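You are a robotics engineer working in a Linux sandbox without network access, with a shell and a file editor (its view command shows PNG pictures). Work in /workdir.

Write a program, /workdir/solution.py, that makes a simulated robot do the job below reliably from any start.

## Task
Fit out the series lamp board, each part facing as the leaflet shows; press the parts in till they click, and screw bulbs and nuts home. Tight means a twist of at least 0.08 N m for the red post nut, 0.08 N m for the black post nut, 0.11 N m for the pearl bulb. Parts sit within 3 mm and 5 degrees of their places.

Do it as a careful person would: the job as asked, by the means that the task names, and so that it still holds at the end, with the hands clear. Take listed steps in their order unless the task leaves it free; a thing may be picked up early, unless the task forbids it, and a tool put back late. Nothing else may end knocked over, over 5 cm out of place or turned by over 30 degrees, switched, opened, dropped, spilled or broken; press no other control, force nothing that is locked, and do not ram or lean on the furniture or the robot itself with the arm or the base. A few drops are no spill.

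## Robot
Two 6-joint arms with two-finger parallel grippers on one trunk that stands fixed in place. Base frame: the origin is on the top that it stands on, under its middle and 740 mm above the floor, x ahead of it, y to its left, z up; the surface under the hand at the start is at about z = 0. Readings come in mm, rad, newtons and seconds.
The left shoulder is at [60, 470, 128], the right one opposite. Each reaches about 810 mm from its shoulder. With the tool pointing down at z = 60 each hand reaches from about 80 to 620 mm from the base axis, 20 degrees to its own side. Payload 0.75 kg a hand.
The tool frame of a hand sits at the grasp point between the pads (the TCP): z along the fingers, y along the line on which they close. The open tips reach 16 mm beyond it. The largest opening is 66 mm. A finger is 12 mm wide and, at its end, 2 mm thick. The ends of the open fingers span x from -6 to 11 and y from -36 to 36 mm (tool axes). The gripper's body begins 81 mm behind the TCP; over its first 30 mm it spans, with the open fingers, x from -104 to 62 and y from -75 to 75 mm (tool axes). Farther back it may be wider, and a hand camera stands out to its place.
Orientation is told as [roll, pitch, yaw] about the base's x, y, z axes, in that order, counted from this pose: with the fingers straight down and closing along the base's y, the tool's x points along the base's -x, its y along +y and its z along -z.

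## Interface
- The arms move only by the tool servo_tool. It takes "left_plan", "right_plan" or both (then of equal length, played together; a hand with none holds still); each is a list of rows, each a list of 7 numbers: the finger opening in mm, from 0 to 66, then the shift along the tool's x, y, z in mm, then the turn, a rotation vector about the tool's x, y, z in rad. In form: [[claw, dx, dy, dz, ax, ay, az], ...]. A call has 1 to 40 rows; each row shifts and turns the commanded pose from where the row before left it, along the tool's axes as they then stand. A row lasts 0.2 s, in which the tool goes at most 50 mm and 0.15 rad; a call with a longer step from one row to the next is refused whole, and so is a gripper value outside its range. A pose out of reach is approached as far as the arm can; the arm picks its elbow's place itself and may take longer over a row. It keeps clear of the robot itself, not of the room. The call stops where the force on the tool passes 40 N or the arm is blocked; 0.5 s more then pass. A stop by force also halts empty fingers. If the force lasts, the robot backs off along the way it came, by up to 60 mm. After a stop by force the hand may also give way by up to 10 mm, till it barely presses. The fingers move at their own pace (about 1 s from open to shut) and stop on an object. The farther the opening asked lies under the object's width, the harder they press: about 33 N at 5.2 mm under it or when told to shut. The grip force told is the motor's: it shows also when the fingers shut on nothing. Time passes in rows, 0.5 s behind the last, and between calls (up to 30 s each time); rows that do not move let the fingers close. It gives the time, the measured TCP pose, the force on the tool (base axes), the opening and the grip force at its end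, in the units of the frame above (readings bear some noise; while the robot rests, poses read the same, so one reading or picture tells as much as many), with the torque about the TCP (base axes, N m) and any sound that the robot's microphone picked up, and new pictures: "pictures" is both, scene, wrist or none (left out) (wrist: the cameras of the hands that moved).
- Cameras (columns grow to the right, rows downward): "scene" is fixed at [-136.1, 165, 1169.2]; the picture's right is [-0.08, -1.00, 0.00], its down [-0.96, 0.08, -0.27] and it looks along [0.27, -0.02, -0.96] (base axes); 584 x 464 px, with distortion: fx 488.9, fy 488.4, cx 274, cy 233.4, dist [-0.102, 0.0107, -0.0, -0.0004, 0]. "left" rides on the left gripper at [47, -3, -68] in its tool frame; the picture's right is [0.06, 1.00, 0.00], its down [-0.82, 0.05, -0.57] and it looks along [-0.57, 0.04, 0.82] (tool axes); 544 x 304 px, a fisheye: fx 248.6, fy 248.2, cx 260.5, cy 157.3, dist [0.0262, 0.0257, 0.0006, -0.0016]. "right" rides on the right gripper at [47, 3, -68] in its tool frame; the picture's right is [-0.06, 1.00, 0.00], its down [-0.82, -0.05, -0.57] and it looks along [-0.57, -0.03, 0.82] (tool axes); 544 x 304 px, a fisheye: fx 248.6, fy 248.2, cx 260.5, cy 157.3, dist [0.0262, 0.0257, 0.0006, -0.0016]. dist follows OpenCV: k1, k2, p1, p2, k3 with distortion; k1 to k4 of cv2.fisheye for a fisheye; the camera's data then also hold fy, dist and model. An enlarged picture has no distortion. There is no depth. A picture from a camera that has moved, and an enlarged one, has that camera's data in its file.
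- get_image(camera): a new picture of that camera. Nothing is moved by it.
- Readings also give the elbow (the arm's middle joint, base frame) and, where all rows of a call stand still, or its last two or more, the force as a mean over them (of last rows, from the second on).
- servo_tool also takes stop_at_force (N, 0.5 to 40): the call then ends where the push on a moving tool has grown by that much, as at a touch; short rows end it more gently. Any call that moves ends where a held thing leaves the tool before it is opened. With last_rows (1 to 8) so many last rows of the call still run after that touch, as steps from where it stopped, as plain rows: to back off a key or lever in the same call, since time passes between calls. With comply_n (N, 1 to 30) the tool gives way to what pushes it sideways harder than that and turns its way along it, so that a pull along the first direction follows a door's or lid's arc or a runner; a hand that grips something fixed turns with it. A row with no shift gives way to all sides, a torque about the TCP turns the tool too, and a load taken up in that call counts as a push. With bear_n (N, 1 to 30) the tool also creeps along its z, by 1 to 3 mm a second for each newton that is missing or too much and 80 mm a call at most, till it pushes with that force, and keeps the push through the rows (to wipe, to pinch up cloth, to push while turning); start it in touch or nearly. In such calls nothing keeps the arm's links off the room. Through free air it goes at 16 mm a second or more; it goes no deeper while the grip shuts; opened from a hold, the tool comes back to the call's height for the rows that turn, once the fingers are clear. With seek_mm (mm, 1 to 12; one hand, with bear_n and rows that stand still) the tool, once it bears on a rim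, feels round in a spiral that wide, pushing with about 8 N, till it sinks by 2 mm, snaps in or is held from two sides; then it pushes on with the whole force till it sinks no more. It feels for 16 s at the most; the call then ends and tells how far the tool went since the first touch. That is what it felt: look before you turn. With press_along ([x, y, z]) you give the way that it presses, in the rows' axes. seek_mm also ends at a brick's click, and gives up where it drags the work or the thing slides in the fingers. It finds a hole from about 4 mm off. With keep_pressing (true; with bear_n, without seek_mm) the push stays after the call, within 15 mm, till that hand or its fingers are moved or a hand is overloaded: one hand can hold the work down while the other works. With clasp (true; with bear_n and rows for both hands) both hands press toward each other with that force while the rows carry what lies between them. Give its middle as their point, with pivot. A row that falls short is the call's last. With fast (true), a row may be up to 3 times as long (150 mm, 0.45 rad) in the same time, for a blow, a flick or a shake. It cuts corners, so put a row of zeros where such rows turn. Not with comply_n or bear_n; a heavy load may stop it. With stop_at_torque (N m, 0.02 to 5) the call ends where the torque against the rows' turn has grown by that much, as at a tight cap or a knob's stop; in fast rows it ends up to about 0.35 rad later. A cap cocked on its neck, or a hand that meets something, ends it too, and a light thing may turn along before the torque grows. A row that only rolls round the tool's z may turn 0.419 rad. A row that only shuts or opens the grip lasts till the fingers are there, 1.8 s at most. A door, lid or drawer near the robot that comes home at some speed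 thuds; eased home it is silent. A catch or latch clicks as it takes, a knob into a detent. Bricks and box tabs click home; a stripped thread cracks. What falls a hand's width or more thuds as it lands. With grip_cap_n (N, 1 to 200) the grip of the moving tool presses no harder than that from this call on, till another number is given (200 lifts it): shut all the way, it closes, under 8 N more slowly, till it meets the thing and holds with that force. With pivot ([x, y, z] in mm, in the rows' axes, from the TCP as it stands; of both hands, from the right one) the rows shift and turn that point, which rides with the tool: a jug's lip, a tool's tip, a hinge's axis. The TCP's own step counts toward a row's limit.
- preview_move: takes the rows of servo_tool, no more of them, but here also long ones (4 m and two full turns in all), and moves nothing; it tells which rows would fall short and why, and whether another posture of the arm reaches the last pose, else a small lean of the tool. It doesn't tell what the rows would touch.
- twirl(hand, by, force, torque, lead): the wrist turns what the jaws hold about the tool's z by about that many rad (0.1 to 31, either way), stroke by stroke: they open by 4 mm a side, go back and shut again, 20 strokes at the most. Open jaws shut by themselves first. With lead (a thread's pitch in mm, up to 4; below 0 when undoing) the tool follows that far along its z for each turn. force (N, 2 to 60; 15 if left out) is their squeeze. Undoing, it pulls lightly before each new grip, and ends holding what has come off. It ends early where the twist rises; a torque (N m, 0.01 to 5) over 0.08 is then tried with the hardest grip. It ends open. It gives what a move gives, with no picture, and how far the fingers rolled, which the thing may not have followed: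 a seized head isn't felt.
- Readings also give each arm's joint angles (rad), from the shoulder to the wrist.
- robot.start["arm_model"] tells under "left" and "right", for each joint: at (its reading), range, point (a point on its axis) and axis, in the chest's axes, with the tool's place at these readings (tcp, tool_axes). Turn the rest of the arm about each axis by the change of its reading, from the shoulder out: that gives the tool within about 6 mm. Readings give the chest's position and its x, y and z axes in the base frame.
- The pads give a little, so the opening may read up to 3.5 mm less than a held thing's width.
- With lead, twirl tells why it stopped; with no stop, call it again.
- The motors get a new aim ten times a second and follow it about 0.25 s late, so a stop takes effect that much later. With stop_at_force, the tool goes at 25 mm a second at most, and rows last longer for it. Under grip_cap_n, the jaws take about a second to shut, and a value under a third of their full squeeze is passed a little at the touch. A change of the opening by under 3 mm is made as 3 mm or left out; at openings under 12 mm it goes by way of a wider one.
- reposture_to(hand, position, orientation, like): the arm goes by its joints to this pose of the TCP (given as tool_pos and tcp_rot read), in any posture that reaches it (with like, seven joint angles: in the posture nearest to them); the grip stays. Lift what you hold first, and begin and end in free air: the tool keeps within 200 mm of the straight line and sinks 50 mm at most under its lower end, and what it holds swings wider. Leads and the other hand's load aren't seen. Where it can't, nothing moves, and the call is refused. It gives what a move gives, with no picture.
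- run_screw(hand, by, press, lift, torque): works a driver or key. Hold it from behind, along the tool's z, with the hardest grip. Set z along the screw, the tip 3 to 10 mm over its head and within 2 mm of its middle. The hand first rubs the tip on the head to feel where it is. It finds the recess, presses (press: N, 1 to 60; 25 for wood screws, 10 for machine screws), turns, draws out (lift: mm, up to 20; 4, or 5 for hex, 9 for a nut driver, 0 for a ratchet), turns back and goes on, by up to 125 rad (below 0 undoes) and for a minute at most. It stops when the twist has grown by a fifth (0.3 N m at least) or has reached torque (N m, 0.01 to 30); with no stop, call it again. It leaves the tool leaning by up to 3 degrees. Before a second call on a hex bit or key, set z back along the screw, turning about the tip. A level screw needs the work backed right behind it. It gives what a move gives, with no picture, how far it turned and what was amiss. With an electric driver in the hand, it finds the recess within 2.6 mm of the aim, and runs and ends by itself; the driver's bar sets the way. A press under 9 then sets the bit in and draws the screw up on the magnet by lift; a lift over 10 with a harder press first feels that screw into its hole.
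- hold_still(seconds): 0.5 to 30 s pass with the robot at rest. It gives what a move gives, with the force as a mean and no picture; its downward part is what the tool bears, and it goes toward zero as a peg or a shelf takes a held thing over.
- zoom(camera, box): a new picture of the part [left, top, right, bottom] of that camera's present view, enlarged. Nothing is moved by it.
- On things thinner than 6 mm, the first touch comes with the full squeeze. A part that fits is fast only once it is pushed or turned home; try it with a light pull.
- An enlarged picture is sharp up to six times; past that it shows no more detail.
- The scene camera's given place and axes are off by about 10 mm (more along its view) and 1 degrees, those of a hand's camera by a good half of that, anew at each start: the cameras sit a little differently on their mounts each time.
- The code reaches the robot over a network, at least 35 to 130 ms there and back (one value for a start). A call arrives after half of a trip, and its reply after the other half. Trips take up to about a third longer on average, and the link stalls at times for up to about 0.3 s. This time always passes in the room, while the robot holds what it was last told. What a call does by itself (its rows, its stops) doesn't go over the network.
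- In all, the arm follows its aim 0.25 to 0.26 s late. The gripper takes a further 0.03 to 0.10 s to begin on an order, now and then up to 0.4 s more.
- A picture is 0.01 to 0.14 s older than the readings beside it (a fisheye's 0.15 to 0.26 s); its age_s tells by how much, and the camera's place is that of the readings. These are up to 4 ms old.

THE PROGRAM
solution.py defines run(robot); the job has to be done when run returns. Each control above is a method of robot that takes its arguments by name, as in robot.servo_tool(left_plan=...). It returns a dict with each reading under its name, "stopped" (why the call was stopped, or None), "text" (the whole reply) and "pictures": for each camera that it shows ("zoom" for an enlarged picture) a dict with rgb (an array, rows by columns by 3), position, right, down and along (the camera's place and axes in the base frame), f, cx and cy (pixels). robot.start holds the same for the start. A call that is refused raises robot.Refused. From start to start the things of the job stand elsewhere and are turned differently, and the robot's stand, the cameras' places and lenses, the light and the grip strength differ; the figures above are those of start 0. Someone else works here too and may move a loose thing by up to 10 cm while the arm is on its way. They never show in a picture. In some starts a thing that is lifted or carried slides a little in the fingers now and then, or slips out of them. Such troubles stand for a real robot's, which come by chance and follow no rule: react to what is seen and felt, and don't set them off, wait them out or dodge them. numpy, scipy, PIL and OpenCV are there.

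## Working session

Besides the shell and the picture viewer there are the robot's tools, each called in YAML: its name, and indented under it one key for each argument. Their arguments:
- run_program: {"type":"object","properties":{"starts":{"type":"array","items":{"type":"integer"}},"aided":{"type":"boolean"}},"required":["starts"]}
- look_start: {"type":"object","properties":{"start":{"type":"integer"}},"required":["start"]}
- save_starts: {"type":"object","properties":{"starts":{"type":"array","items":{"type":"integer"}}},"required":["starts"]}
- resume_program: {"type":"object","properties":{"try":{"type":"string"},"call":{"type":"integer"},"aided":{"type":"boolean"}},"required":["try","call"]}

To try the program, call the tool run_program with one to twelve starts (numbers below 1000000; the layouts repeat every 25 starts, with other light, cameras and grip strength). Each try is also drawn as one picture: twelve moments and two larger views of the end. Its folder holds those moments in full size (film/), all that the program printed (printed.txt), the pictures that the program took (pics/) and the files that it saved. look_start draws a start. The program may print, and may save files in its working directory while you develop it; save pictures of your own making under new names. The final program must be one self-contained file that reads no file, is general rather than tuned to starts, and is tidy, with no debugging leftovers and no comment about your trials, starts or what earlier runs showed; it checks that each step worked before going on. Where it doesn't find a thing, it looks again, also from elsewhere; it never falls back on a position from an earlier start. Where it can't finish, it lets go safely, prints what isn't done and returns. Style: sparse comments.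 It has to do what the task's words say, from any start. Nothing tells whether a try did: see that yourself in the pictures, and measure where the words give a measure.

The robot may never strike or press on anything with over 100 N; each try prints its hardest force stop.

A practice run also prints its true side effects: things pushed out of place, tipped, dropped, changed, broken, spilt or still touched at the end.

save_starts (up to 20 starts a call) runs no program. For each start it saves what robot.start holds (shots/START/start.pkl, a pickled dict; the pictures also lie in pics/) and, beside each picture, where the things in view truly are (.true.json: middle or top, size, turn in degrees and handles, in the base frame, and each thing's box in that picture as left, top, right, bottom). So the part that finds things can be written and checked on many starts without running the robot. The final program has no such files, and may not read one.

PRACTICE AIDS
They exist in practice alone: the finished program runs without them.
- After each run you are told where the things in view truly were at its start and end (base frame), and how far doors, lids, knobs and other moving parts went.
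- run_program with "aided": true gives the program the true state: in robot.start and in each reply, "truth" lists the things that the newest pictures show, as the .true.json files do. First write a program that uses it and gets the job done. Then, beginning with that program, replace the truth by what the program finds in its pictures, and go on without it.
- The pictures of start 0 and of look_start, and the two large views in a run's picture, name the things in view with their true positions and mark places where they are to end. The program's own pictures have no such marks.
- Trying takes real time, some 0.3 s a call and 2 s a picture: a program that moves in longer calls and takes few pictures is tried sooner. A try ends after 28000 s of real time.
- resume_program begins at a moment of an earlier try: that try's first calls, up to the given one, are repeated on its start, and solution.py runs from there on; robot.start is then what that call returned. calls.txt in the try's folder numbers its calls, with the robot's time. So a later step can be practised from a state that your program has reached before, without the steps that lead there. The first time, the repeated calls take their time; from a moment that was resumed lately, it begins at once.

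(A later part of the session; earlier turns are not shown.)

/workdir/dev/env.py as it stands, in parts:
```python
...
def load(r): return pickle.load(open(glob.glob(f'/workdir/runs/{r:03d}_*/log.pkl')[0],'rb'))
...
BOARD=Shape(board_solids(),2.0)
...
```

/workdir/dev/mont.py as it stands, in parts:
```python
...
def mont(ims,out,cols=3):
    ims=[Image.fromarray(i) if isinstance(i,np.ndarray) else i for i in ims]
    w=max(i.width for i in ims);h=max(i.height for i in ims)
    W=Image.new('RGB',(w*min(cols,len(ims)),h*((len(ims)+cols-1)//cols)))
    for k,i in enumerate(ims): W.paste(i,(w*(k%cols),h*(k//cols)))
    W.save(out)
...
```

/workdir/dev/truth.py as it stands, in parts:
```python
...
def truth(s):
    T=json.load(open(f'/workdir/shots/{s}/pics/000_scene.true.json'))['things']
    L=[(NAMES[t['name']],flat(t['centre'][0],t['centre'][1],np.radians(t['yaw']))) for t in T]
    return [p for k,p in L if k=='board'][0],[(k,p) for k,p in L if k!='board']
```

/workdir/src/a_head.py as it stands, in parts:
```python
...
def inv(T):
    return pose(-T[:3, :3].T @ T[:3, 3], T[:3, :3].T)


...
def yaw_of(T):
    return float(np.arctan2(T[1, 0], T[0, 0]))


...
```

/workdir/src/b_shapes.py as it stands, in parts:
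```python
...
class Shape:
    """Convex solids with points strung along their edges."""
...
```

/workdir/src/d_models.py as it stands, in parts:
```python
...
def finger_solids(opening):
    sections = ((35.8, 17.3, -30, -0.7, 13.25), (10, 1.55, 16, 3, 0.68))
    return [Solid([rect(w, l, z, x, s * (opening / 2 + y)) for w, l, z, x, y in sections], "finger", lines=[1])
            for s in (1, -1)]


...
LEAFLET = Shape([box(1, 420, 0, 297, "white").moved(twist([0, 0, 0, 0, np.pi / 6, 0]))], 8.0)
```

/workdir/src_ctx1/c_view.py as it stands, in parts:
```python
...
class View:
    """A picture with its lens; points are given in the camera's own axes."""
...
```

```bash
cd /workdir && cat src/i_detect.py src/j_plan.py src/k_job.py
```

```text
# ---------------------------------------------------------------- finding things in a picture

TABLE = np.array([[-70.0, -650.0], [690.0, 650.0]])


def on_plane(view, camera, uv, z=0.0):
    """Where the pixels' rays meet the level z; far away for rays that miss it."""
    rays = view.rays(uv) @ camera[:3, :3].T
    return camera[:3, 3] + rays * ((z - camera[2, 3]) / np.minimum(rays[:, 2], -1e-3))[:, None]


def from_above(view, camera, z, cell):
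    """The picture laid out on the level z over the table: its colours, which cells are in view, and their places."""
    x, y = np.meshgrid(*(np.arange(a, b, cell) for a, b in TABLE.T), indexing="ij")
    places = np.stack([x, y, np.full_like(x, z)], -1)
    P = apply(inv(camera), places)
    uv = view.project(P)
    return view.sample(uv), view.inside(uv) & (P[..., 2] > 0.3 * np.linalg.norm(P, axis=-1)), places


def table_colour(view, camera):
    colours, seen, _ = from_above(view, camera, 0.0, 8.0)
    colours = colours[seen]
    grey = colours[(colours.max(1) < 1.45 * colours.min(1)) & (colours.mean(1) > 55) & (colours.mean(1) < 200)]
    return np.median(grey, 0) if len(grey) > 20 else PALETTE[MATERIAL["table"]]


def find_board(view, camera, shape, others=()):
    """The board's fit in the camera's axes, sought all over the table by the colour of its wood."""
    cell = 5.0
    colours, seen, places = from_above(view, camera, TOP, cell)
    r, g, b = np.moveaxis(colours / table_colour(view, camera), -1, 0)
    wood = seen & (r > 1.25 * g) & (r > 1.4 * b) & (r < 2.6 * g)
    bare = seen & (np.abs(np.log((r + 0.01) / (b + 0.01))) < 0.15) & (g > 0.7) & (g < 1.3)
    votes = wood.astype(np.float32) - bare
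    grid = np.stack(np.meshgrid(*[np.arange(-42, 43) * cell] * 2, indexing="ij"), -1)
    best = (0.0, np.eye(4))
    for yaw in np.arange(0, np.pi, np.pi / 60):
        inside = (np.abs(grid @ turn((0, 0, yaw))[:2, :2]) < (180, 100)).all(-1)
        total = cv2.filter2D(votes, -1, inside.astype(np.float32), borderType=cv2.BORDER_CONSTANT)
        k = np.unravel_index(total.argmax(), total.shape)
        if total[k] > best[0]:
            best = (total[k], flat(*places[k][:2], yaw))
    guesses = [inv(camera) @ best[1] @ flat(0, 0, yaw) for yaw in (0, np.pi)]
    reach = 45 * view.f[0] / max(norm(guesses[0][:3, 3]), 100)
    fits = [find_pose(view, shape, T, np.array([30, 30, 20, 0.03, 0.03, 0.08]), reach, others, about=(0, 0, TOP))
            for T in guesses]
    return max(fits, key=lambda fit: fit.score)


def find_leaflet(view, camera):
    """The leaflet's pose by the white of its lower and side margins, and how plainly they show."""
    light = (view.image / table_colour(view, camera)).min(2)
    lean = twist([0, 0, 0, 0, np.pi / 6, 0])
    along, up = np.linspace(-200, 200, 25), np.linspace(10, 200, 12)
    border = [((y, 4), (y, -10)) for y in along] + [((s * 206, z), (s * 220, z)) for z in up for s in (1, -1)]
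    border = apply(lean, np.pad(np.array(border), ((0, 0), (0, 0), (1, 0))))
    x, y = np.meshgrid(np.arange(380, 680, 5.0), np.arange(-330, 330, 5.0))
    spots = np.c_[x.ravel(), y.ravel(), np.zeros(x.size)]
    best = (0.0, None)
    for yaw in np.linspace(-0.08, 0.08, 5):
        uv = view.project(apply(inv(camera), spots[:, None, None] + border @ turn((0, 0, yaw)).T))
        u, v = np.moveaxis(np.clip(np.round(uv), 0, view.size - 1).astype(int), -1, 0)
        inner, outer = np.moveaxis(light[v, u], -1, 0)
        score = (np.clip((inner - outer) / 0.3, -0.3, 1) * (inner > 1.25) * view.inside(uv).all(-1)).mean(1)
        if score.max() > best[0]:
            best = (float(score.max()), flat(*spots[score.argmax(), :2], yaw))
    return best


HUE_OF = {"white": "light", "cream": "light", "black": "dark", "bore": "dark", "red": "red", "teal": "teal",
          "beech": "yellow"}


def hues(view, camera):
    """Masks of the parts' colours, judged against the table nearby."""
    level = view.image / table_colour(view, camera)
    mean = level.mean(2)
    bare = (level.max(2) < 1.2 * level.min(2)) & (mean > 0.65) & (mean < 1.25)
    small = cv2.resize(np.dstack([mean * bare, bare]).astype(np.float32), (32, 32), interpolation=cv2.INTER_AREA)
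    small = cv2.GaussianBlur(small, (0, 0), 2.5)
    level /= cv2.resize((small[..., 0] + 0.02) / (small[..., 1] + 0.02), tuple(view.size))[..., None]
    r, g, b = np.moveaxis(level, -1, 0)
    return {"light": (level.min(2) > 1.22) & (r < 1.5 * b), "dark": (level.max(2) < 0.66) & (g < 1.35 * r) & (r < 1.5 * g),
            "red": (r > 1.9 * g) & (r > 0.6), "teal": (g > 1.35 * r) & (b > 1.3 * r),
            "yellow": (g > 1.3 * b) & (r > 1.08 * g) & (r < 1.5 * g)}


def colour_match(view, masks, shape, T, others):
    """How well the worst matching of a shape's colours shows where the pose T puts it."""
    uv = view.project(apply(T, shape.points))
    lo, hi = np.maximum(uv.min(0), 0), np.minimum(uv.max(0), view.size - 1)
    if (hi <= lo).any():
        return 0.0
    grid = np.stack(np.meshgrid(*np.linspace(lo, hi, 56).T), -1)
    rays = view.rays(grid.reshape(-1, 2))
    depth, material, normal = shape.cast(inv(T)[:3, 3], rays @ T[:3, :3])
    for other, To in others:
        material[other.cast(inv(To)[:3, 3], rays @ To[:3, :3])[0] < depth] = -1
    facing = (normal @ T[2, :3] < -0.45)
    u, v = np.round(grid).astype(int).reshape(-1, 2).T
    shares = []
    for name, hue in HUE_OF.items():
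        own = ndimage.binary_erosion((material == MATERIAL[name]).reshape(56, 56)).ravel() & facing
        if own.sum() >= 4:
            shares.append(masks[hue][v[own], u[own]].mean())
    return float(min(shares, default=0.0))


def covered(view, others):
    """The pixels that known shapes take up."""
    mask = np.zeros(view.rgb.shape[:2], np.uint8)
    for shape, T in others:
        for solid in shape.solids:
            P = apply(T, solid.rings.reshape(-1, 3))
            if P[:, 2].min() > 5:
                cv2.fillConvexPoly(mask, cv2.convexHull(np.clip(view.project(P), -1e4, 1e4).astype(np.int32)), 1)
    return mask > 0


def patches(view, camera, masks, others):
    """The patches of colour on the table that may be things: their hue, middle pixel, area and direction."""
    free = ~covered(view, others)
    for hue, mask in masks.items():
        mask = cv2.morphologyEx((mask & free).astype(np.uint8), cv2.MORPH_OPEN, np.ones((2, 2)))
        for contour in cv2.findContours(mask, cv2.RETR_EXTERNAL, cv2.CHAIN_APPROX_NONE)[0]:
            if len(contour) < 20:
                continue
            hull = cv2.convexHull(contour)[:, 0].astype(float)
            rim = on_plane(view, camera, hull, 15.0)[:, :2].astype(np.float32)
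            middle, size, angle = cv2.minAreaRect(rim)
            if (TABLE[0] < middle).all() and (middle < TABLE[1]).all() and min(size) > 9 and max(size) < 260:
                yaw = np.radians(angle) + (np.pi / 2 if size[1] > size[0] else 0)
                yield hue, view.project(apply(inv(camera), np.r_[middle, 15.0])), max(size), yaw


def identify(view, camera, masks, others, guesses, ground="table"):
    """The thing that best explains the picture, out of guesses (kind, pose in the room)."""
    spread, ranked = np.array([8, 8, 5, 0.02, 0.02, 0.15]), []
    for kind, P in guesses:
        T = inv(camera) @ P
        line = Outline(view, kind.shape, T, (), ground, 70)
        if len(line) >= 25:
            shifts, grain = likely_shifts(view, line, T, max(12 * view.f[0] / norm(T[:3, 3]), 4), 1)
            ranked += [(score, kind, T, line, pixels, grain) for score, pixels in shifts]
    ranked.sort(key=lambda entry: -entry[0])
    best, tried = None, {}
    for score, kind, T, line, pixels, grain in ranked:
        tried[kind] = tried.get(kind, 0) + 1
        if tried[kind] > 4 or score < 0.7 * ranked[0][0]:
            continue
        give = spread * [1, 1, 1, 1, 1, 1 if kind.period else 0.01]
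        start = shifted(view, line, T, pixels, give, kind.middle)
        fit = fit_pose(view, kind.shape, start, give, 3.0 * grain + 2, T, others, ground, kind.middle)
        if fit.score > 0.3:
            quality = fit.score * (0.3 + 0.7 * colour_match(view, masks, kind.shape, fit.T, others))
            if best is None or quality > best.quality:
                best = Thing(kind, camera @ fit.T, quality)
                best.fit = fit
    return best


def find_things(view, camera, others, known=(), near=None, within=np.inf):
    """The things standing on the table in a picture, but for those already known there."""
    masks, found = hues(view, camera), []
    for hue, pixel, length, yaw in sorted(patches(view, camera, masks, others), key=lambda patch: -patch[2]):
        guesses = []
        for kind in KINDS:
            top = kind.size[2] * (0.7 if kind is BULB else 0.8)
            x, y, _ = on_plane(view, camera, pixel, top)[0]
            if kind.hue != hue or not 0.55 < length / kind.size[:2].max() < 1.3 + kind.size[2] / 60:
                continue
            if near is not None and norm(near[:2] - (x, y)) > within:
                continue
            yaws = yaw + kind.yaws(np.pi if kind.size[0] > 100 else np.pi / 12)
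            guesses += [(kind, flat(x, y, a)) for a in yaws]
        taken = [(thing.kind.shape, inv(camera) @ thing.T) for thing in [*known, *found]]
        u, v = np.clip(pixel, 0, view.size - 1).astype(int)
        if guesses and not covered(view, taken)[v, u]:
            thing = identify(view, camera, masks, others, guesses)
            if thing and thing.quality > 0.2:
                found.append(thing)
    return found


# ---------------------------------------------------------------- choosing grasps and ways

class Grasp:
    """The tool's pose T in a part's axes, leaning about the line on which the fingers close."""

    def __init__(self, kind, turned, width, height, depth, lean):
        if kind is not BULB:
            height += max(0.0, depth * (np.cos(lean) - 1) + 5 * abs(np.sin(lean)))
        self.T = (flat(0, 0, turned, height) @ pose(rot=turn((0, lean, 0)) @ DOWN_AXES)
                  @ shift(x=0 if kind.thread else -2, z=depth - TIP[2]))
        self.width, self.lean, self.depth = width, lean, depth
        self.opening = min(66.0, width + 16)
        self.cost = 60 * abs(lean) + 0.3 * depth


def grasps_of(kind):
    return [Grasp(kind, *grip, lean) for grip in kind.grips for lean in (0, 0.2, -0.2, 0.4, -0.4)]


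class Route:
    """One carry: an arm, its grasp, and the part's pose at the end, on the board or on the table."""

    def __init__(self, cost, arm, grasp, goal, final):
        self.cost, self.arm, self.grasp, self.goal, self.final = cost, arm, grasp, goal, final


class Room:
    """What is known to stand where."""

    def __init__(self, arms):
        self.arms = arms
        self.board = self.leaflet = None
        self.things, self.fitted = [], []
        self.solids = board_solids()
        self.shape = Shape(self.solids, 2.0)

    def add_fitted(self, kind, place):
        self.fitted.append((kind, place))
        self.solids += [s.moved(flat(*place, 0, kind.seat)) for s in kind.shape.solids]
        self.shape = Shape(self.solids, 2.0)

    def blocks(self, without=None):
        """All obstacles but the robot itself; the board's body comes first."""
        blocks = [] if self.board is None else blocks_of(self.solids, self.board)
        if self.leaflet is not None:
            blocks += [Block(self.leaflet @ twist([0, 0, 0, 0, np.pi / 6, 0]) @ shift(z=150), (4, 214, 152)),
                       Block(self.leaflet @ shift(100, 0, 40), (80, 214, 40))]
        return blocks + [thing.block() for thing in self.things if thing is not without]

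    def own_blocks(self):
        bases = [arm.shoulder for arm in self.arms]
        mast = np.mean(bases, 0) - (60, 0, 0)
        return [post(p, r, h) for p in bases for r, h in ((100, 70), (60, 170))] + [post(mast, 52, 70), post(mast, 28, 900)]

    def rate(self, arm, T, opening, blocks, own, ground=0.0, least=3.0, ample=14.0):
        """The cost of standing at T: infinite where the arm can't, or where the hand would touch something."""
        stretch = arm.stretch(T)
        if stretch > FULL_STRETCH - 2:
            return np.inf
        points = apply(T, hand_points(opening))
        if points[:, 2].min() < ground + 0.5:
            return np.inf
        clear = gap(points, blocks, ample)
        if clear < least:
            return np.inf
        q = arm.calibration.joints(T)
        margin = np.minimum(q - JOINT_RANGE[:, 0], JOINT_RANGE[:, 1] - q).min()
        clear_of_self = gap(points, own, 26.0)
        if margin < 0.16 or clear_of_self < 4:
            return np.inf
        return (60 * (1 - clear / ample) ** 2 + 0.15 * (26 - clear_of_self) ** 2 + 0.025 * max(stretch - 560, 0) ** 2
                + 1.5 * abs(q[5]))

    def rate_place(self, arm, kind, place, H, width):
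        """The cost of holding a part at its place, with its pose H in the tool's axes, and that pose of the part."""
        own, blocks = self.own_blocks(), self.blocks()[1:]
        best = (np.inf, None)
        for yaw in np.arange(0, 6.28, kind.period or np.pi / 8):
            S = self.board @ flat(*place, yaw, kind.seat)
            T = S @ inv(H)
            entering = arm.stretch(shift(z=kind.entry - kind.seat) @ T)
            if entering < FULL_STRETCH + 1:
                cost = self.rate(arm, T, min(width + 8, 66.0), blocks, own, TOP, 0.3, 5.0) + max(entering - 590, 0)
                best = min(best, (cost, S), key=lambda entry: entry[0])
        return best

    def endings(self, kind, place):
        """The routes that end at a place of the board, cheapest first, without their beginnings."""
        routes, known = [], {}
        for arm in self.arms:
            for grasp in grasps_of(kind):
                if kind.thread and grasp.lean:
                    continue
                key = (arm, grasp.depth if kind.thread else grasp)
                if key not in known:
                    known[key] = grasp, self.rate_place(arm, kind, place, inv(grasp.T), grasp.width)
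                first, (cost, S) = known[key]
                if cost < np.inf:
                    routes.append(Route(cost + grasp.cost, arm, grasp, S @ first.T @ inv(grasp.T), True))
        return sorted(routes, key=lambda route: route.cost)

    def direct_routes(self, thing, endings):
        blocks, own, routes = self.blocks(thing), self.own_blocks(), []
        for end in endings:
            T = thing.T @ end.grasp.T
            cost = self.rate(end.arm, T, end.grasp.opening, blocks, own)
            if cost < np.inf:
                spin = abs(end.arm.joints(T)[5] - end.arm.joints(end.goal @ end.grasp.T)[5])
                routes.append(Route(cost + end.cost + spin, end.arm, end.grasp, end.goal, True))
        return sorted(routes, key=lambda route: route.cost)

    def free_spots(self, thing, arms):
        """Empty spots of the table, the handiest for all the given arms first."""
        x, y = np.meshgrid(np.arange(0, 480, 20.0), np.arange(-500, 501, 20.0))
        spots = np.c_[x.ravel(), y.ravel(), np.full(x.size, 8.0)]
        clear = np.min([block.distance(spots) for block in self.blocks(thing) + self.own_blocks()], 0)
        clear -= thing.kind.size[:2].min() / 2
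        reach = np.array([np.linalg.norm(spots[:, :2] - arm.shoulder[:2], axis=1) for arm in arms])
        cost = (np.maximum(reach.max(0) - 540, 0) + np.maximum(260 - reach.min(0), 0) + 1.5 * np.maximum(55 - clear, 0)
                + 0.03 * np.linalg.norm(spots[:, :2] - thing.T[:2, 3], axis=1))
        return [spots[k, :2] for k in np.argsort(cost) if clear[k] > 18 and reach[:, k].max() < 680]

    def relay_routes(self, thing, endings):
        """Routes that stand the thing on the table, where one of the endings can take it up."""
        kind, blocks, own = thing.kind, self.blocks(thing), self.own_blocks()
        beginnings = [(self.rate(arm, thing.T @ grasp.T, grasp.opening, blocks, own) + grasp.cost, arm, grasp)
                      for arm in self.arms for grasp in grasps_of(kind)]
        beginnings = sorted((b for b in beginnings if b[0] < np.inf), key=lambda b: b[0])
        routes = []
        for first in self.arms:
            for second in self.arms:
                begins = [b for b in beginnings if b[1] is first][:14]
                ends = [end for end in endings if end.arm is second][:16]
                if not begins or not ends:
                    continue
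                for k, spot in enumerate(self.free_spots(thing, (first, second))[:60]):
                    if k >= 8 and min((r.cost for r in routes), default=np.inf) < begins[0][0] + ends[0].cost + 20 + k:
                        break
                    for yaw in np.arange(12) * np.pi / 6:
                        Q = flat(*spot, yaw)
                        if gap(apply(Q, kind.shape.points[::6]), blocks + own, 15.0) < 15:
                            continue
                        a, grasp = self.cheapest(first, Q, [(b[0], b[2]) for b in begins], blocks, own)
                        if a < np.inf:
                            b, _ = self.cheapest(second, Q, [(end.cost, end.grasp) for end in ends], blocks, own)
                            if b < np.inf:
                                routes.append(Route(a + b, first, grasp, Q, False))
        return sorted(routes, key=lambda route: route.cost)

    def cheapest(self, arm, P, offers, blocks, own):
        """The least of the offers (cost, grasp), sorted by cost, with the cost of that grasp at P added."""
        best = (np.inf, None)
        for cost, grasp in offers:
            if cost >= best[0]:
                break
            total = cost + self.rate(arm, P @ grasp.T, grasp.opening, blocks, own, least=8.0)
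            best = min(best, (total, grasp), key=lambda entry: entry[0])
        return best

    def crossing(self, arm, goal, load=None):
        """Joint angles that lead up, across and down to `goal`; `load` holds points of what is carried."""
        points = hand_points(max(round(arm.opening), round(arm.claw)))
        points = points if load is None else np.r_[points, load]
        blocks, start, best = self.blocks(), arm.tool, (-np.inf, None)
        own = self.own_blocks()
        for floor, draw in ((92, 0), (92, 70), (125, 0), (150, 0), (150, 70), (150, 150), (200, 0), (200, 150), (270, 150)):
            lifted = [shift(z=max(0, floor - apply(T, points)[:, 2].min())) @ T for T in (start, goal)]
            a, b = (arm.joints(T) for T in lifted)
            middle = arm.calibration.tool((a + b) / 2)
            inward = -draw * unit((middle[:3, 3] - arm.shoulder) * (1, 1, 0))
            bulge = arm.joints(shift(*inward) @ middle) - (a + b) / 2
            n = int(max(np.abs(b - a).max() / 0.125, np.abs(b - a)[:3].sum() / 0.1)) + 2
            steps = np.cumsum(np.r_[0.5, np.ones(n - 2), 0.5]) / (n - 1)
            across = [a + t * (b - a) + np.sin(np.pi * t) * bulge * (draw > 0) for t in steps]
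            swept = [apply(arm.calibration.tool(q), points) for q in across]
            ends = min(gap(swept[0], own, 24.0), gap(swept[-1], own, 24.0))
            clear = min(min(gap(p, blocks, 20.0), gap(p, own, 24.0) - ends + 20, p[:, 2].min() - 62) for p in swept)
            if clear > best[0]:
                best = (clear, arm.line(lifted[0], 40.0) + across + arm.line(goal, 35.0, lifted[1]))
            if clear >= 16:
                break
        dbg("      crossing", floor, draw, best[0], len(best[1]))
        return best[1]


# ---------------------------------------------------------------- the job

def gaze(eye, target, yaw, mount):
    """The tool, turned by about `yaw`, with its camera at `eye` and the target in view beyond the fingertips."""
    R = upright(eye, yaw)[:3, :3]
    sight, wanted = R @ (-np.sin(0.3), 0, np.cos(0.3)), unit(np.asarray(target, float) - eye)
    axis = np.cross(sight, wanted)
    R = turn(unit(axis) * min(np.arctan2(norm(axis), sight @ wanted), 0.55)) @ R
    return pose(eye - R @ mount[:3, 3], R)


def bearing(v):
    return float(np.arctan2(v[1], v[0]))


def around(p, radius):
    return ring(2 * radius, p[2], p[0], p[1], 8)


class Job:
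    def __init__(self, robot):
        self.robot = robot
        self.scene = Eye(robot, "scene")
        self.scene.camera = self.scene.lens.told
        self.arms = [Arm(robot, "left"), Arm(robot, "right")]
        self.room = Room(self.arms)
        self.working = None

    # ---- getting about

    def park(self, arm):
        home = upright(arm.shoulder + (250, -30 * arm.chain.sign, 130), 0)
        arm.follow(self.room.crossing(arm, home))

    def travel(self, arm, goal, load=None):
        if self.working not in (None, arm):
            self.park(self.working)
        self.working = arm
        arm.follow(self.room.crossing(arm, goal, load), rest=2)

    def stand_back(self):
        if self.working:
            self.park(self.working)
        self.working = None

    # ---- the board

    def fixed_shapes(self, eye):
        """The board, the leaflet and the fingers in a camera's axes."""
        shapes = [(self.room.shape, self.room.board), (LEAFLET, self.room.leaflet)]
        return [(shape, inv(eye.camera) @ T) for shape, T in shapes if T is not None] + eye.in_the_way()

    def locate_board(self):
        """Finds the board and the leaflet; the room's axes are laid so that the board stands flat where it is seen."""
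        view = self.scene.look()
        fit = find_board(view, self.scene.camera, self.room.shape)
        dbg("board by scene", fit.score)
        keep("scene", view)
        if fit.score > 0.35:
            seen = self.scene.camera @ fit.T
            close = self.scene.look(apply(seen, rect(390, 230, TOP)))
            finer = fit_pose(close, self.room.shape, fit.T, np.array([30, 30, 20, 0.02, 0.02, 0.08]), 6,
                             inv(self.scene.camera) @ flat(*seen[:2, 3], yaw_of(seen)), about=(0, 0, TOP))
            dbg("finer", finer.score, deg(untwist(inv(fit.T) @ finer.T)))
            self.room.board = flat(*seen[:2, 3], yaw_of(seen))
            self.scene.camera = self.room.board @ inv(finer.T)
        plain, leaflet = find_leaflet(view, self.scene.camera)
        dbg("leaflet", plain, leaflet[:3, 3])
        self.room.leaflet = leaflet if plain > 0.45 else None

    def sight_board(self, arm, reach, spread, held=None):
        """The board's fit in a hand's picture, and the point of the board under the hand."""
        view = arm.look()
        about = np.r_[np.clip(apply(inv(self.room.board), arm.tool[:3, 3])[:2], (-170, -90), (170, 90)), TOP]
        others = arm.in_the_way() + ([(held[0].shape, inv(arm.calibration.mount()) @ held[1])] if held else [])
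        T = inv(arm.camera) @ self.room.board
        fit = find_pose(view, self.room.shape, T, np.array(spread), reach, others, about=about)
        n = keep("board", view, T=fit.T, cam=arm.camera, q=arm.q, side=arm.name, op=arm.opening, mount=arm.calibration.mount())
        dbg("    board", n, fit.score, fit.count, deg(untwist(inv(pose(about)) @ inv(T) @ fit.T @ pose(about))))
        return fit, about

    def note_board(self, arm, fit, about):
        arm.calibration.add(arm.q, self.room.board, fit, about, [0.25] * 3 + [0.0015] * 3)

    def calibrate(self, arm):
        """Learns the arm's errors from its fingers and from the board, seen in several postures."""
        room, mount = self.room, arm.calibration.mount()
        centre = np.array([280.0, 0.0, TOP]) if room.board is None else apply(room.board, UP * TOP)
        way = unit((centre - arm.shoulder) * (1, 1, 0))
        self.travel(arm, gaze(arm.shoulder + 330 * way + 250 * UP, centre, bearing(way), mount))
        view = arm.look(apply(arm.tool, [[0, -48, 0], [0, 48, 0]]))
        (fingers, T), = arm.in_the_way()
        fit = find_pose(view, fingers, T, np.array([4] * 3 + [0.005] * 3), 50, about=(3, 0, 16))
        dbg("fingers", fit.score, deg(untwist(inv(T) @ fit.T)))
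        if fit.score > 0.4:
            arm.calibration.add(None, np.eye(4), fit, (3, 0, 16), [0.3, 0.15, 0.3, 0.01, 0.005, 0.005])
        view = arm.look()
        fit = find_board(view, arm.camera, room.shape, arm.in_the_way())
        keep("first", view, T=fit.T, cam=arm.camera, q=arm.q, side=arm.name, op=arm.opening, mount=arm.calibration.mount())
        dbg("    first", fit.score, deg(untwist(inv(room.board) @ arm.camera @ fit.T)))
        if fit.score > 0.35:
            if room.board is None:
                seen = arm.camera @ fit.T
                room.board = flat(*seen[:2, 3], yaw_of(seen))
            self.note_board(arm, fit, UP * TOP)
        if room.board is None:
            return
        if room.leaflet is None:
            plain, leaflet = find_leaflet(view, arm.camera)
            room.leaflet = leaflet if plain > 0.35 else None
        centre = apply(room.board, UP * TOP)
        near = apply(room.board, np.r_[np.clip(apply(inv(room.board), arm.shoulder)[:2], (-130, -50), (130, 50)), TOP])
        way, inward, side = unit((near - arm.shoulder) * (1, 1, 0)), bearing(centre - near), arm.chain.sign
        out = min(norm((near - arm.shoulder)[:2]), 480)
        far = unit((centre - arm.shoulder) * (1, 1, 0)) * min(norm((centre - arm.shoulder)[:2]), 540)
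        for T in (upright(arm.shoulder + out * way + 15 * UP, inward - 1.2 * side),
                  upright(arm.shoulder + far + 15 * UP, bearing(far) - 1.9 * side),
                  upright(arm.shoulder + out * way + 35 * UP, inward + 1.0 * side),
                  gaze(arm.shoulder + 190 * way + 95 * UP, near, bearing(way), mount)):
            self.travel(arm, T)
            fit, about = self.sight_board(arm, 36, [10, 10, 10, 0.04, 0.04, 0.04])
            if fit.score > 0.42 and fit.count > 150:
                self.note_board(arm, fit, about)

    # ---- the loose things

    def missing(self):
        room = self.room
        have = [thing.kind for thing in room.things] + [kind for kind, _ in room.fitted]
        return [kind for kind in KINDS if have.count(kind) < max(len(kind.places), 1)]

    def remember(self, thing):
        """Keeps the better of two sightings at one spot, and no more things of a kind than there are."""
        room = self.room
        rivals = [other for other in room.things if norm((other.middle - thing.middle)[:2]) < 22]
        if all(other.quality < thing.quality for other in rivals):
            room.things = [other for other in room.things if other not in rivals] + [thing]
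        same = sorted((other for other in room.things if other.kind is thing.kind), key=lambda other: -other.quality)
        left = max(len(thing.kind.places), 1) - sum(kind is thing.kind for kind, _ in room.fitted)
        room.things = [other for other in room.things if other not in same[left:]]

    def scan(self, eye, spot, radius):
        view = eye.look(around(spot, radius))
        keep("scan", view, cam=eye.camera, eye=eye.name, board=self.room.board, leaflet=self.room.leaflet,
             op=getattr(eye, "opening", 0), mount=eye.calibration.mount() if eye is not self.scene else None)
        sure = [thing for thing in self.room.things if thing.quality > 0.55]
        for thing in find_things(view, eye.camera, self.fixed_shapes(eye), sure):
            dbg("    seen", eye.name, thing.kind.name, thing.quality, thing.T[:3, 3], yaw_of(thing.T) * 57.3)
            if thing.quality > 0.35:
                self.remember(thing)

    def scan_by_scene(self):
        self.stand_back()
        for x in (120, 460):
            for y in (-470, -160, 160, 470):
                self.scan(self.scene, (x, y, 0), 200)

    def scan_by_hand(self, spot, turned=0.0, height=370.0):
        arm = min(self.arms, key=lambda arm: norm(arm.shoulder[:2] - spot) - 40 * (arm is self.working))
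        out = np.r_[spot - arm.shoulder[:2], 0]
        eye = arm.shoulder * (1, 1, 0) + unit(out) * np.clip(norm(out) - 110, 190, 400) + height * UP
        arm.claw = 66.0
        self.travel(arm, gaze(eye, (*spot, 0), bearing(out) + turned, arm.calibration.mount()))
        self.scan(arm, (*spot, 0), 0.5 * height)

    SPOTS = [(100, 290), (140, 70), (330, 280), (510, 170), (510, 470), (270, 540)]

    def get_bearings(self):
        for arm in self.arms:
            self.park(arm)
        self.locate_board()
        for arm in self.arms:
            self.calibrate(arm)
```

```bash
cd /workdir && cat dev/hooks.py dev/env.py dev/e10.py dev/t20.py dev/truth.py; cat runs/013_start0/dbg.txt; cat runs/013_start17/dbg.txt
```

```text
import pickle as _pk, time as _tm
LOG=[]; _OUT=[]; TRACK=[]; _T0=_tm.time()
def dbg(*a):
    with np.printoptions(suppress=True,precision=2,linewidth=200): _OUT.append(' '.join(f'{v:.2f}' if isinstance(v,float) else str(v) for v in a))
def deg(v): return np.asarray(v)*[1,1,1,57.3,57.3,57.3]
def said(r): return ' | '.join(l for l in r['text'].split('\n') if not l.startswith(('left_','right_','chest')) and 'joints allow' not in l)
def track(a,start,way,heading,rest,n):
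    TRACK.append(dict(side=a.name,start=start,prev=way[-2] if len(way)>1 else start,goal=way[-1],aim=a.chain.inverse(a.aim),q=a.q,heading=heading,rest=rest,n=n,miss=(a.tool-a.calibration.tool(way[-1]))[:3,3],claw=a.claw))
_vi=View.__init__
def _vi2(self,pic): _vi(self,pic); self.pic=pic
View.__init__=_vi2
def keep(tag,view,**kw): LOG.append(dict(tag=tag,pic=view.pic,**kw)); return len(LOG)-1
def dump():
    _pk.dump(LOG,open('log.pkl','wb')); _pk.dump(TRACK,open('track.pkl','wb')); open('dbg.txt','w').write('\n'.join(_OUT)+'\n'); print('real',round(_tm.time()-_T0))
import glob,pickle,sys,json,time
from scipy.optimize import least_squares
for f in sorted(glob.glob('/workdir/src/[a-y]_*.py')): exec(compile(open(f).read(),f,'exec'))
exec(open('/workdir/dev/dims.py').read()); exec(open('/workdir/dev/mont.py').read().split("if __name__")[0])
np.set_printoptions(suppress=True,linewidth=160,precision=2)
def load(r): return pickle.load(open(glob.glob(f'/workdir/runs/{r:03d}_*/log.pkl')[0],'rb'))
def dbg(*a): pass
def keep(*a,**k): return 0
def deg(v): return np.asarray(v)*[1,1,1,57.3,57.3,57.3]
exec(open('/workdir/dev/truth.py').read())
BOARD=Shape(board_solids(),2.0)
KD=dict(zip(('switch','pilot','socket','cover','voltmeter','ammeter','knob','fuse','red nut','black nut','bulb','rack'),KINDS)); SHAPES={k:v.shape for k,v in KD.items()}; KN={v:k for k,v in KD.items()}
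def runs(r,s=None): return sorted(glob.glob(f'/workdir/runs/{r:03d}_start*'))
def run(robot):
    try:
        j=Job(robot); j.get_bearings(); dbg('clock',j.arms[1].reply['clock'])
        j.scan_by_scene(); dbg('missing',[k.name for k in j.missing()])
        for s in (1,-1):
            for x,y in j.SPOTS: j.scan_by_hand(np.array([x,s*y],float))
        dbg('missing',[k.name for k in j.missing()]); j.stand_back()
        for a in j.arms: dbg(a.calibration.x[:6]*1000,a.calibration.x[6:9],a.calibration.x[12:15],a.calibration.x[18:]*1000)
        LOG.append(dict(tag='end',board=j.room.board,leaflet=j.room.leaflet))
    finally: dump()
exec(open('/workdir/dev/env.py').read())
class Fake:
    Refused=Exception
    def __init__(s,d): s.start=d
    def reposture_to(s,**k): raise Exception()
ORDER=[k for st in STEPS for k in st]
for s in map(int,sys.argv[1:]):
    d=pickle.load(open(f'shots/{s}/start.pkl','rb')); B,L=truth(s); v=View(d['pictures']['scene'])
    j=Job(Fake(d)); R=j.room; R.board=B; R.leaflet=find_leaflet(v,B@inv(find_board(v,v.told,BOARD).T))[1]; R.things=[Thing(KD[k],P) for k,P in L]
    o=[]; t0=time.time()
    for kind in ORDER:
        for place in kind.places:
            c=[t for t in R.things if t.kind is kind]
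            ends=R.endings(kind,place)
            if not ends: o.append(f'NOEND {KN[kind]}')
            elif c:
                t=c[0]; r=R.direct_routes(t,ends); txt=''
                if not r or r[0].cost>ends[0].cost+110:
                    r2=R.relay_routes(t,ends)
                    if r2 and (not r or r2[0].cost+60<r[0].cost): r=r2
                if not r: o.append(f'NOROUTE {KN[kind]} {t.T[:2,3]}')
                elif not r[0].final or r[0].cost>70: o.append(f"{KN[kind]}{'' if r[0].final else '>'}{r[0].cost:.0f}")
                R.things.remove(t)
            R.add_fitted(kind,place)
    print(s,round(time.time()-t0),' '.join(o))
NAMES={'switch module':'switch','pilot lamp module':'pilot','three-pin module':'socket','cover plate':'cover','round voltmeter':'voltmeter','square ammeter':'ammeter','fuse carrier':'fuse','pointer knob':'knob','red post nut':'red nut','black post nut':'black nut','pearl bulb':'bulb','series lamp board':'board'}
def truth(s):
    T=json.load(open(f'/workdir/shots/{s}/pics/000_scene.true.json'))['things']
    L=[(NAMES[t['name']],flat(t['centre'][0],t['centre'][1],np.radians(t['yaw']))) for t in T]
    return [p for k,p in L if k=='board'][0],[(k,p) for k,p in L if k!='board']
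      crossing 92 0 20.00 14
      crossing 92 0 20.00 41
board by scene 0.78
finer 0.76 [-0.37 -1.01 -1.39 -0.15 -0.15  0.  ]
leaflet 1.00 [515.  20.   0.]
      crossing 92 0 20.00 25
fingers 0.88 [ 0.28 -2.25 -8.13  0.13  0.23  0.22]
    first 0.80 [-11.29  -7.6   10.03  -4.24   0.61   0.27]
      crossing 92 0 20.00 21
    board 2 0.82 1151 [-0.29  2.58 -0.58 -0.24  0.1  -0.06]
      crossing 92 0 20.00 14
    board 3 0.79 1385 [ 0.92  2.81 -0.61 -0.17  0.25  0.01]
      crossing 92 0 20.00 19
    board 4 0.77 1322 [-0.17 -1.11  0.79  0.23 -0.1  -0.02]
      crossing 92 0 20.00 17
    board 5 0.82 1414 [ 1.2  -0.13  0.53  0.23  0.04  0.02]
      crossing 92 0 20.00 26
      crossing 92 0 20.00 25
fingers 0.42 [ 7.34  2.49 -0.67  0.39  0.12  0.12]
    first 0.77 [-9.21 33.62 16.98  1.85  2.97 -4.02]
      crossing 92 0 20.00 22
    board 7 0.69 1349 [ -2.32 -12.19  -2.32  -0.74   0.75  -0.18]
      crossing 92 0 20.00 12
    board 8 0.87 896 [ 2.28 -3.97 -1.14 -0.22  0.08 -0.08]
      crossing 92 0 20.00 18
    board 9 0.64 1344 [ 0.32  5.06  0.4  -0.73 -0.39 -0.09]
      crossing 92 0 20.00 26
    board 10 0.69 1132 [-0.2  -5.33  1.   -0.57 -0.12 -0.13]
clock 74.60
      crossing 92 0 20.00 27
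    seen scene bulb 0.78 [ 308.79 -234.04   -8.49] 137.71
    seen scene switch module 0.35 [ 253.41 -164.87   -0.65] 45.00
    seen scene ammeter 0.78 [ 204.46 -308.71   -5.97] -36.47
    seen scene knob 0.86 [ 207.76 -208.78   -6.33] 4.18
    seen scene black nut 0.87 [ 271.59 -367.15    1.8 ] 129.03
    seen scene bulb 0.81 [ 249.72 -150.16   -9.67] 171.97
    seen scene three-pin module 0.66 [302.74 405.07   4.95] -88.51
    seen scene switch module 0.65 [304.24 303.45   4.25] -94.93
    seen scene fuse carrier 0.83 [198.28 370.39   2.1 ] 58.30
    seen scene pilot lamp module 0.74 [300.57 204.03   0.73] -133.09
    seen scene switch module 0.61 [ 19.73 288.5    1.43] 147.73
    seen scene switch module 0.58 [ 42.03 139.95  -0.84] 16.61
    seen scene fuse carrier 0.88 [ 96.05 320.33   1.61] 134.82
    seen scene fuse carrier 0.32 [140.7  601.17   3.23] 98.77
    seen scene rack 0.44 [ 398.57 -314.06    9.6 ] 90.04
    seen scene bulb 0.77 [ 522.45 -359.44   -9.62] 143.43
    seen scene voltmeter 0.76 [ 473.43 -271.66    6.25] -60.19
    seen scene rack 0.47 [ 398.31 -313.95   10.1 ] 90.08
    seen scene red nut 0.24 [ 351.51 -145.22    1.76] 171.89
    seen scene cover plate 0.35 [447.48 382.59   1.57] -103.54
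    seen scene cover plate 0.67 [454.29 409.79   0.84] -103.57
missing ['red nut']
      crossing 92 0 20.00 21
      crossing 92 0 20.00 7
    seen left knob 0.80 [ 406.76 -254.36    9.72] 121.58
      crossing 92 0 20.00 16
    seen left cover plate 0.34 [446.6  384.18   2.25] -103.48
      crossing 92 0 20.00 21
      crossing 92 0 20.00 17
    seen left cover plate 0.43 [454.49 414.03   4.42] -103.57
      crossing 92 0 20.00 16
      crossing 92 0 20.00 9
      crossing 92 0 20.00 20
      crossing 92 0 20.00 11
    seen right switch module 0.46 [143.54 151.64  -3.72] -110.23
    seen right pilot lamp module 0.49 [308.28 144.48  -5.51] -138.01
    seen right switch module 0.69 [225.46 147.4   -4.5 ] -139.06
      crossing 92 0 20.00 17
    seen right rack 0.43 [ 396.23 -313.56   20.12] 90.48
    seen right red nut 0.24 [ 353.74 -145.44    3.22] 71.12
      crossing 92 0 20.00 17
    seen right red nut 0.21 [ 353.65 -148.16   12.46] 77.44
      crossing 92 0 20.00 14
      crossing 92 0 20.00 16
missing ['red nut']
      crossing 92 0 20.00 6
[  0.71   5.24   1.24 -46.57  53.39  -4.02] [0.41 2.09 8.04] [  8.54 -27.61  -0.31] [-0.61  0.42  0.08  0.25]
[  1.39  10.01  10.48 -61.01 -10.6  -61.98] [-6.47 -3.34  0.2 ] [ -0.03 -24.53  -3.14] [ 0.66 -1.32 -0.24 -1.39]
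      crossing 92 0 20.00 8
      crossing 92 0 20.00 9
board by scene 0.79
finer 0.83 [-0.69  1.71 -3.54 -0.37  0.09 -0.03]
leaflet 0.96 [535. 145.   0.]
      crossing 92 0 20.00 23
fingers 0.92 [ 6.87  2.03 -4.45  0.46  0.42  0.38]
    first 0.79 [ -9.44 -11.32  -2.42  -0.81   1.66   1.54]
      crossing 92 0 20.00 11
    board 2 0.74 1259 [-0.42  0.07 -0.79  0.53  0.07 -0.31]
      crossing 92 0 20.00 15
    board 3 0.78 1345 [ 0.07 -0.7   0.71  0.08  0.06  0.07]
      crossing 92 0 20.00 31
    board 4 0.82 1155 [ 0.69 -0.46  0.08  0.03  0.18 -0.06]
      crossing 92 0 20.00 16
    board 5 0.80 1224 [ 0.27  0.63  0.63 -0.06 -0.1   0.22]
      crossing 92 0 20.00 19
      crossing 92 0 20.00 22
fingers 0.82 [ 1.83 -3.5  -5.97 -0.04 -0.54 -0.24]
    first 0.75 [-14.    -9.45  17.98   0.18   2.68  -1.6 ]
      crossing 92 0 20.00 13
    board 7 0.67 1203 [ 2.79 -0.64 -3.01  0.2  -0.3   0.3 ]
      crossing 92 0 20.00 10
    board 8 0.78 1024 [ 1.4   0.14  0.65  0.   -0.02  0.  ]
      crossing 92 0 20.00 27
    board 9 0.70 962 [-0.52 -2.32 -0.6  -0.16 -0.12 -0.09]
      crossing 92 0 20.00 26
    board 10 0.69 1402 [ 1.23  2.87 -1.4  -0.08  0.07 -0.  ]
clock 63.30
      crossing 92 0 20.00 24
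    seen scene rack 0.36 [ 424.75 -222.71   -5.76] 89.02
    seen scene bulb 0.71 [ 539.52 -283.41   -7.  ] 4.26
    seen scene voltmeter 0.73 [ 320.06 -186.05    4.31] -24.78
    seen scene ammeter 0.78 [ 102.78 -334.03   -3.02] 8.34
    seen scene knob 0.84 [ 239.8  -258.85   -4.8 ] -144.86
    seen scene red nut 0.25 [173.82 -25.67   1.12] 49.32
    seen scene rack 0.46 [ 424.47 -219.54   -5.36] 89.51
    seen scene switch module 0.77 [188.42 165.57   3.47] -71.41
    seen scene switch module 0.22 [ 86.29 347.93   0.47] -9.19
    seen scene pilot lamp module 0.73 [232.57 368.29   2.82] -163.45
    seen scene fuse carrier 0.31 [ 77.2  188.38  -0.25] 59.43
    seen scene fuse carrier 0.66 [222.82 429.36   6.91] -161.83
    seen scene cover plate 0.73 [359.54 496.25  -0.31] 110.32
    seen scene switch module 0.69 [233.6  520.17   3.87] 166.21
    seen scene fuse carrier 0.66 [345.75 343.61   0.94] -177.14
    seen scene switch module 0.22 [ 86.23 348.     0.4 ] -9.02
    seen scene fuse carrier 0.29 [ 76.98 187.92   0.13] 59.52
    seen scene rack 0.31 [ 423.53 -229.01   -4.33] 89.89
    seen scene rack 0.72 [ 382.39 -653.19    0.82] 179.87
    seen scene rack 0.34 [ 423.74 -220.54   -4.61] 89.56
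    seen scene bulb 0.69 [ 548.51 -170.18   -7.86] 6.97
    seen scene bulb 0.26 [485.47 243.81  -5.94] 85.70
    seen scene black nut 0.21 [ 413.17 -152.92    0.71] 128.68
    seen scene fuse carrier 0.82 [ 88.51 346.47  -1.53] -99.01
missing ['switch module', 'three-pin module', 'red nut', 'black nut', 'bulb']
      crossing 92 0 20.00 21
    seen left three-pin module 0.26 [ 66.2  196.92   3.91] -30.95
      crossing 92 0 20.00 9
    seen left rack 0.32 [ 428.14 -195.14   -5.88] 91.11
    seen left fuse carrier 0.63 [ 79.5  188.39   0.54] 58.97
    seen left red nut 0.24 [174.83 -25.99   5.27] 103.47
    seen left black nut 0.47 [96.87 24.85 12.3 ] 129.63
      crossing 92 0 20.00 17
    seen left fuse carrier 0.46 [526.33 -69.85   2.36] 138.92
    seen left fuse carrier 0.89 [346.74 345.62  -0.08] 3.33
      crossing 92 0 20.00 18
      crossing 92 0 20.00 16
      crossing 92 0 20.00 16
    seen left cover plate 0.40 [351.85 504.74   9.01] -69.66
    seen left fuse carrier 0.81 [223.72 437.91  -0.2 ] 18.59
      crossing 92 0 20.00 8
      crossing 92 0 20.00 22
    seen right red nut 0.24 [174.1  -28.2    3.54] 80.02
      crossing 92 0 20.00 9
    seen right three-pin module 0.66 [ 65.15 199.51  -0.5 ] -31.10
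    seen right red nut 0.23 [173.57 -27.63   5.38] 77.29
      crossing 92 0 20.00 17
    seen right rack 0.45 [ 408.23 -240.51   15.74] 90.07
    seen right bulb 0.92 [ 288.56 -387.23   -2.72] 98.97
      crossing 92 0 20.00 20
    seen right rack 0.34 [ 412.09 -226.03   -2.19] 89.94
    seen right bulb 0.23 [521.31 -58.67  -0.93] 25.79
    seen right fuse carrier 0.28 [665.46 -77.61   1.99] 176.40
      crossing 92 0 20.00 18
      crossing 92 0 20.00 15
missing ['switch module', 'red nut']
      crossing 92 0 20.00 9
[ -0.56  -1.76  -4.12  23.19 -25.39 -30.7 ] [-6.2  -2.41  4.56] [ 8.11  4.65 -0.17] [0.27 1.36 0.03 0.59]
[  0.16  -5.65   6.75  -4.31  31.98 -26.89] [-2.06  3.23  5.15] [21.77  4.55 -0.67] [0.33 0.44 0.06 0.57]
```

View /workdir/start0/pics/000_scene.png

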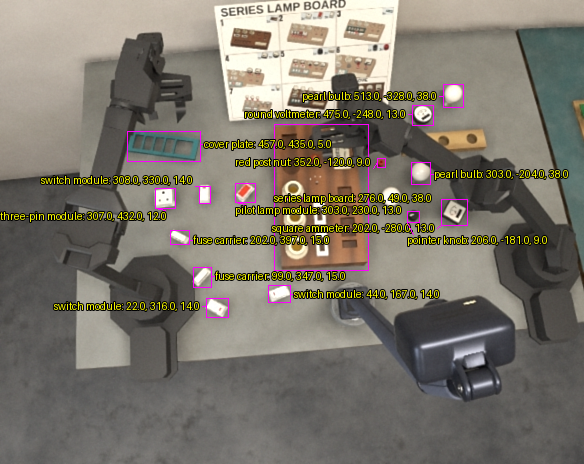

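```bash
cd /workdir && cat dev/mont.py; sed -n '/^def draw/,/^def /p' dev/dims.py; python3 - <<'E'
exec(open('dev/env.py').read())
for s in (0,17):
    B,L=truth(s); print(s,B[:2,3],np.degrees(yaw_of(B)))
    for k,P in L: print('  ',k,P[:2,3],round(np.degrees(yaw_of(P)),1))
print(open('shots/0/pics/000_scene.true.json').read()[:1500])
E
```

```text
import sys,pickle,numpy as np
from PIL import Image
def mont(ims,out,cols=3):
    ims=[Image.fromarray(i) if isinstance(i,np.ndarray) else i for i in ims]
    w=max(i.width for i in ims);h=max(i.height for i in ims)
    W=Image.new('RGB',(w*min(cols,len(ims)),h*((len(ims)+cols-1)//cols)))
    for k,i in enumerate(ims): W.paste(i,(w*(k%cols),h*(k//cols)))
    W.save(out)
if __name__=='__main__':
    L=pickle.load(open(sys.argv[1],'rb'))
    idx=eval(sys.argv[2])
    mont([L[i]['pic']['rgb'] for i in idx],'/workdir/pics/m.png',int(sys.argv[3]) if len(sys.argv)>3 else 3)
def draw(view,shape,T,others=(),ground='table',img=None,s=1):
    if img is None: img=cv2.resize(view.rgb,None,fx=s,fy=s,interpolation=cv2.INTER_CUBIC)
    o=Outline(view,shape,T,others,ground,limit=3000)
    if len(o):
        o.search(view,T,3); sup=o.support(view,T)
        for (u,v),q in zip((o.uv+0.5)*s-0.5,sup):
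            cv2.circle(img,(int(round(u*16)),int(round(v*16))),10,(0,255,0) if q>0.4 else (255,0,255),-1,cv2.LINE_AA,4)
    return img
def bundle(views,Ts,build,D,free,others=None,ground='table',reaches=(6,4,3,3),sig=1.0,verbose=True):
0 [276.  49.] -2.0
   switch [308. 330.] -95.0
   switch [ 22. 316.] 147.0
   switch [ 44. 167.] 16.0
   pilot [303. 230.] 47.0
   socket [307. 432.] -89.0
   cover [457. 435.] -104.0
   voltmeter [ 475. -248.] -60.0
   ammeter [ 202. -280.] -36.0
   fuse [ 99. 347.] 135.0
   fuse [202. 397.] 58.0
   knob [ 206. -181.] 6.0
   red nut [ 352. -120.] 134.0
   black nut [ 271. -342.] 145.0
   bulb [ 513. -328.] -24.0
   bulb [ 303. -204.] 133.0
17 [368. 116.] -94.0
   switch [176. 163.] -71.0
   switch [222. 521.] 166.0
   switch [ 72. 343.] -9.0
   pilot [220. 367.] -163.0
   socket [ 52. 194.] -31.0
   cover [345. 492.] 110.0
   voltmeter [ 309. -189.] -24.0
   ammeter [  89. -340.] 8.0
   fuse [333. 341.] -177.0
   fuse [212. 433.] 19.0
   knob [ 224. -265.] -147.0
   red nut [161. -30.] 53.0
   black nut [82. 18.] 119.0
   bulb [ 516. -289.] -88.0
   bulb [ 275. -391.] 137.0
{"time_s": 0.0, "things": [{"name": "series lamp board", "centre": [276.0, 49.0, 38.0], "size": [360.0, 200.0, 76.0], "yaw": -2.0, "tilt": 0, "foot_top_z": [0.0, 76.0], "box": [274, 124, 368, 270]}, {"name": "switch module", "centre": [308.0, 330.0, 14.0], "size": [26.0, 46.0, 28.0], "yaw": -95.0, "tilt": 0, "foot_top_z": [0.0, 28.0], "box": [199, 186, 210, 203]}, {"name": "switch module", "centre": [22.0, 316.0, 14.0], "size": [26.0, 46.0, 28.0], "yaw": 147.0, "tilt": 0, "foot_top_z": [0.0, 28.0], "box": [206, 298, 228, 317]}, {"name": "switch module", "centre": [44.0, 167.0, 14.0], "size": [26.0, 46.0, 28.0], "yaw": 16.0, "tilt": 0, "foot_top_z": [0.0, 28.0], "box":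 [268, 285, 290, 302]}, {"name": "pilot lamp module", "centre": [303.0, 230.0, 13.0], "size": [26.0, 46.0, 26.0], "yaw": 47.0, "tilt": 0, "foot_top_z": [0.0, 26.0], "box": [235, 183, 255, 202]}, {"name": "three-pin module", "centre": [307.0, 432.0, 12.0], "size": [48.0, 46.0, 24.0], "yaw": -89.0, "tilt": 0, "foot_top_z": [0.0, 24.0], "box": [155, 188, 175, 208]}, {"name": "cover plate", "centre": [457.0, 435.0, 5.0], "size": [184.0, 58.0, 9.0], "yaw": -104.0, "tilt": 0, "foot_top_z": [0.0, 9.0], "box": [127, 131, 200, 161]}, {"name": "round voltmeter", "centre": [475.0, -248.0, 13.0], "size": [51.0, 51.0, 26.0], "yaw": -60.0, "tilt": 0, "foot_top_z": [0.0, 26.0], "box": [412, 105, 433, 125]}, {"name": "square ammeter", "centre": [202.0, -280.0, 13.0], "size": [48.0, 48.0, 26.0], "yaw": -36.0, "tilt": 0, "foot_top
```

```bash
cd /workdir && cat > dev/t21.py <<'E'
exec(open('/workdir/dev/env.py').read())
def setup(e):
    v=View(e['pic']); cam=e['cam']
    others=[(BOARD,inv(cam)@e['board'])]+([(LEAFLET,inv(cam)@e['leaflet'])] if e['leaflet'] is not None else [])
    if e['mount'] is not None: others.append((Shape(finger_solids(e['op']),0.7),inv(e['mount'])))
    return v,cam,others
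if __name__=='__main__':
    s=int(sys.argv[2]); L=pickle.load(open(f'runs/{int(sys.argv[1]):03d}_start{s}/log.pkl','rb'))
    S=[(i,e) for i,e in enumerate(L) if e['tag']=='scan']
    ims=[]
    for i,e in S:
        v,cam,others=setup(e); im=v.rgb.copy(); cv2.putText(im,f"{i} {e['eye']}",(5,20),0,0.7,(255,255,0),2); ims.append(cv2.resize(im,None,fx=480/max(im.shape),fy=480/max(im.shape),interpolation=cv2.INTER_AREA))
    print([e['pic']['rgb'].shape for i,e in S])
    mont(ims[:8],'pics/m.png',4); mont(ims[8:],'pics/m2.png',4)
E
python3 dev/t21.py 13 17
```

```text
[(462, 584, 3), (462, 584, 3), (462, 584, 3), (462, 584, 3), (462, 584, 3), (462, 584, 3), (462, 584, 3), (462, 584, 3), (544, 544, 3), (544, 544, 3), (544, 544, 3), (544, 544, 3), (544, 544, 3), (544, 544, 3), (544, 544, 3), (544, 544, 3), (544, 544, 3), (544, 544, 3), (544, 544, 3), (544, 544, 3)]
```

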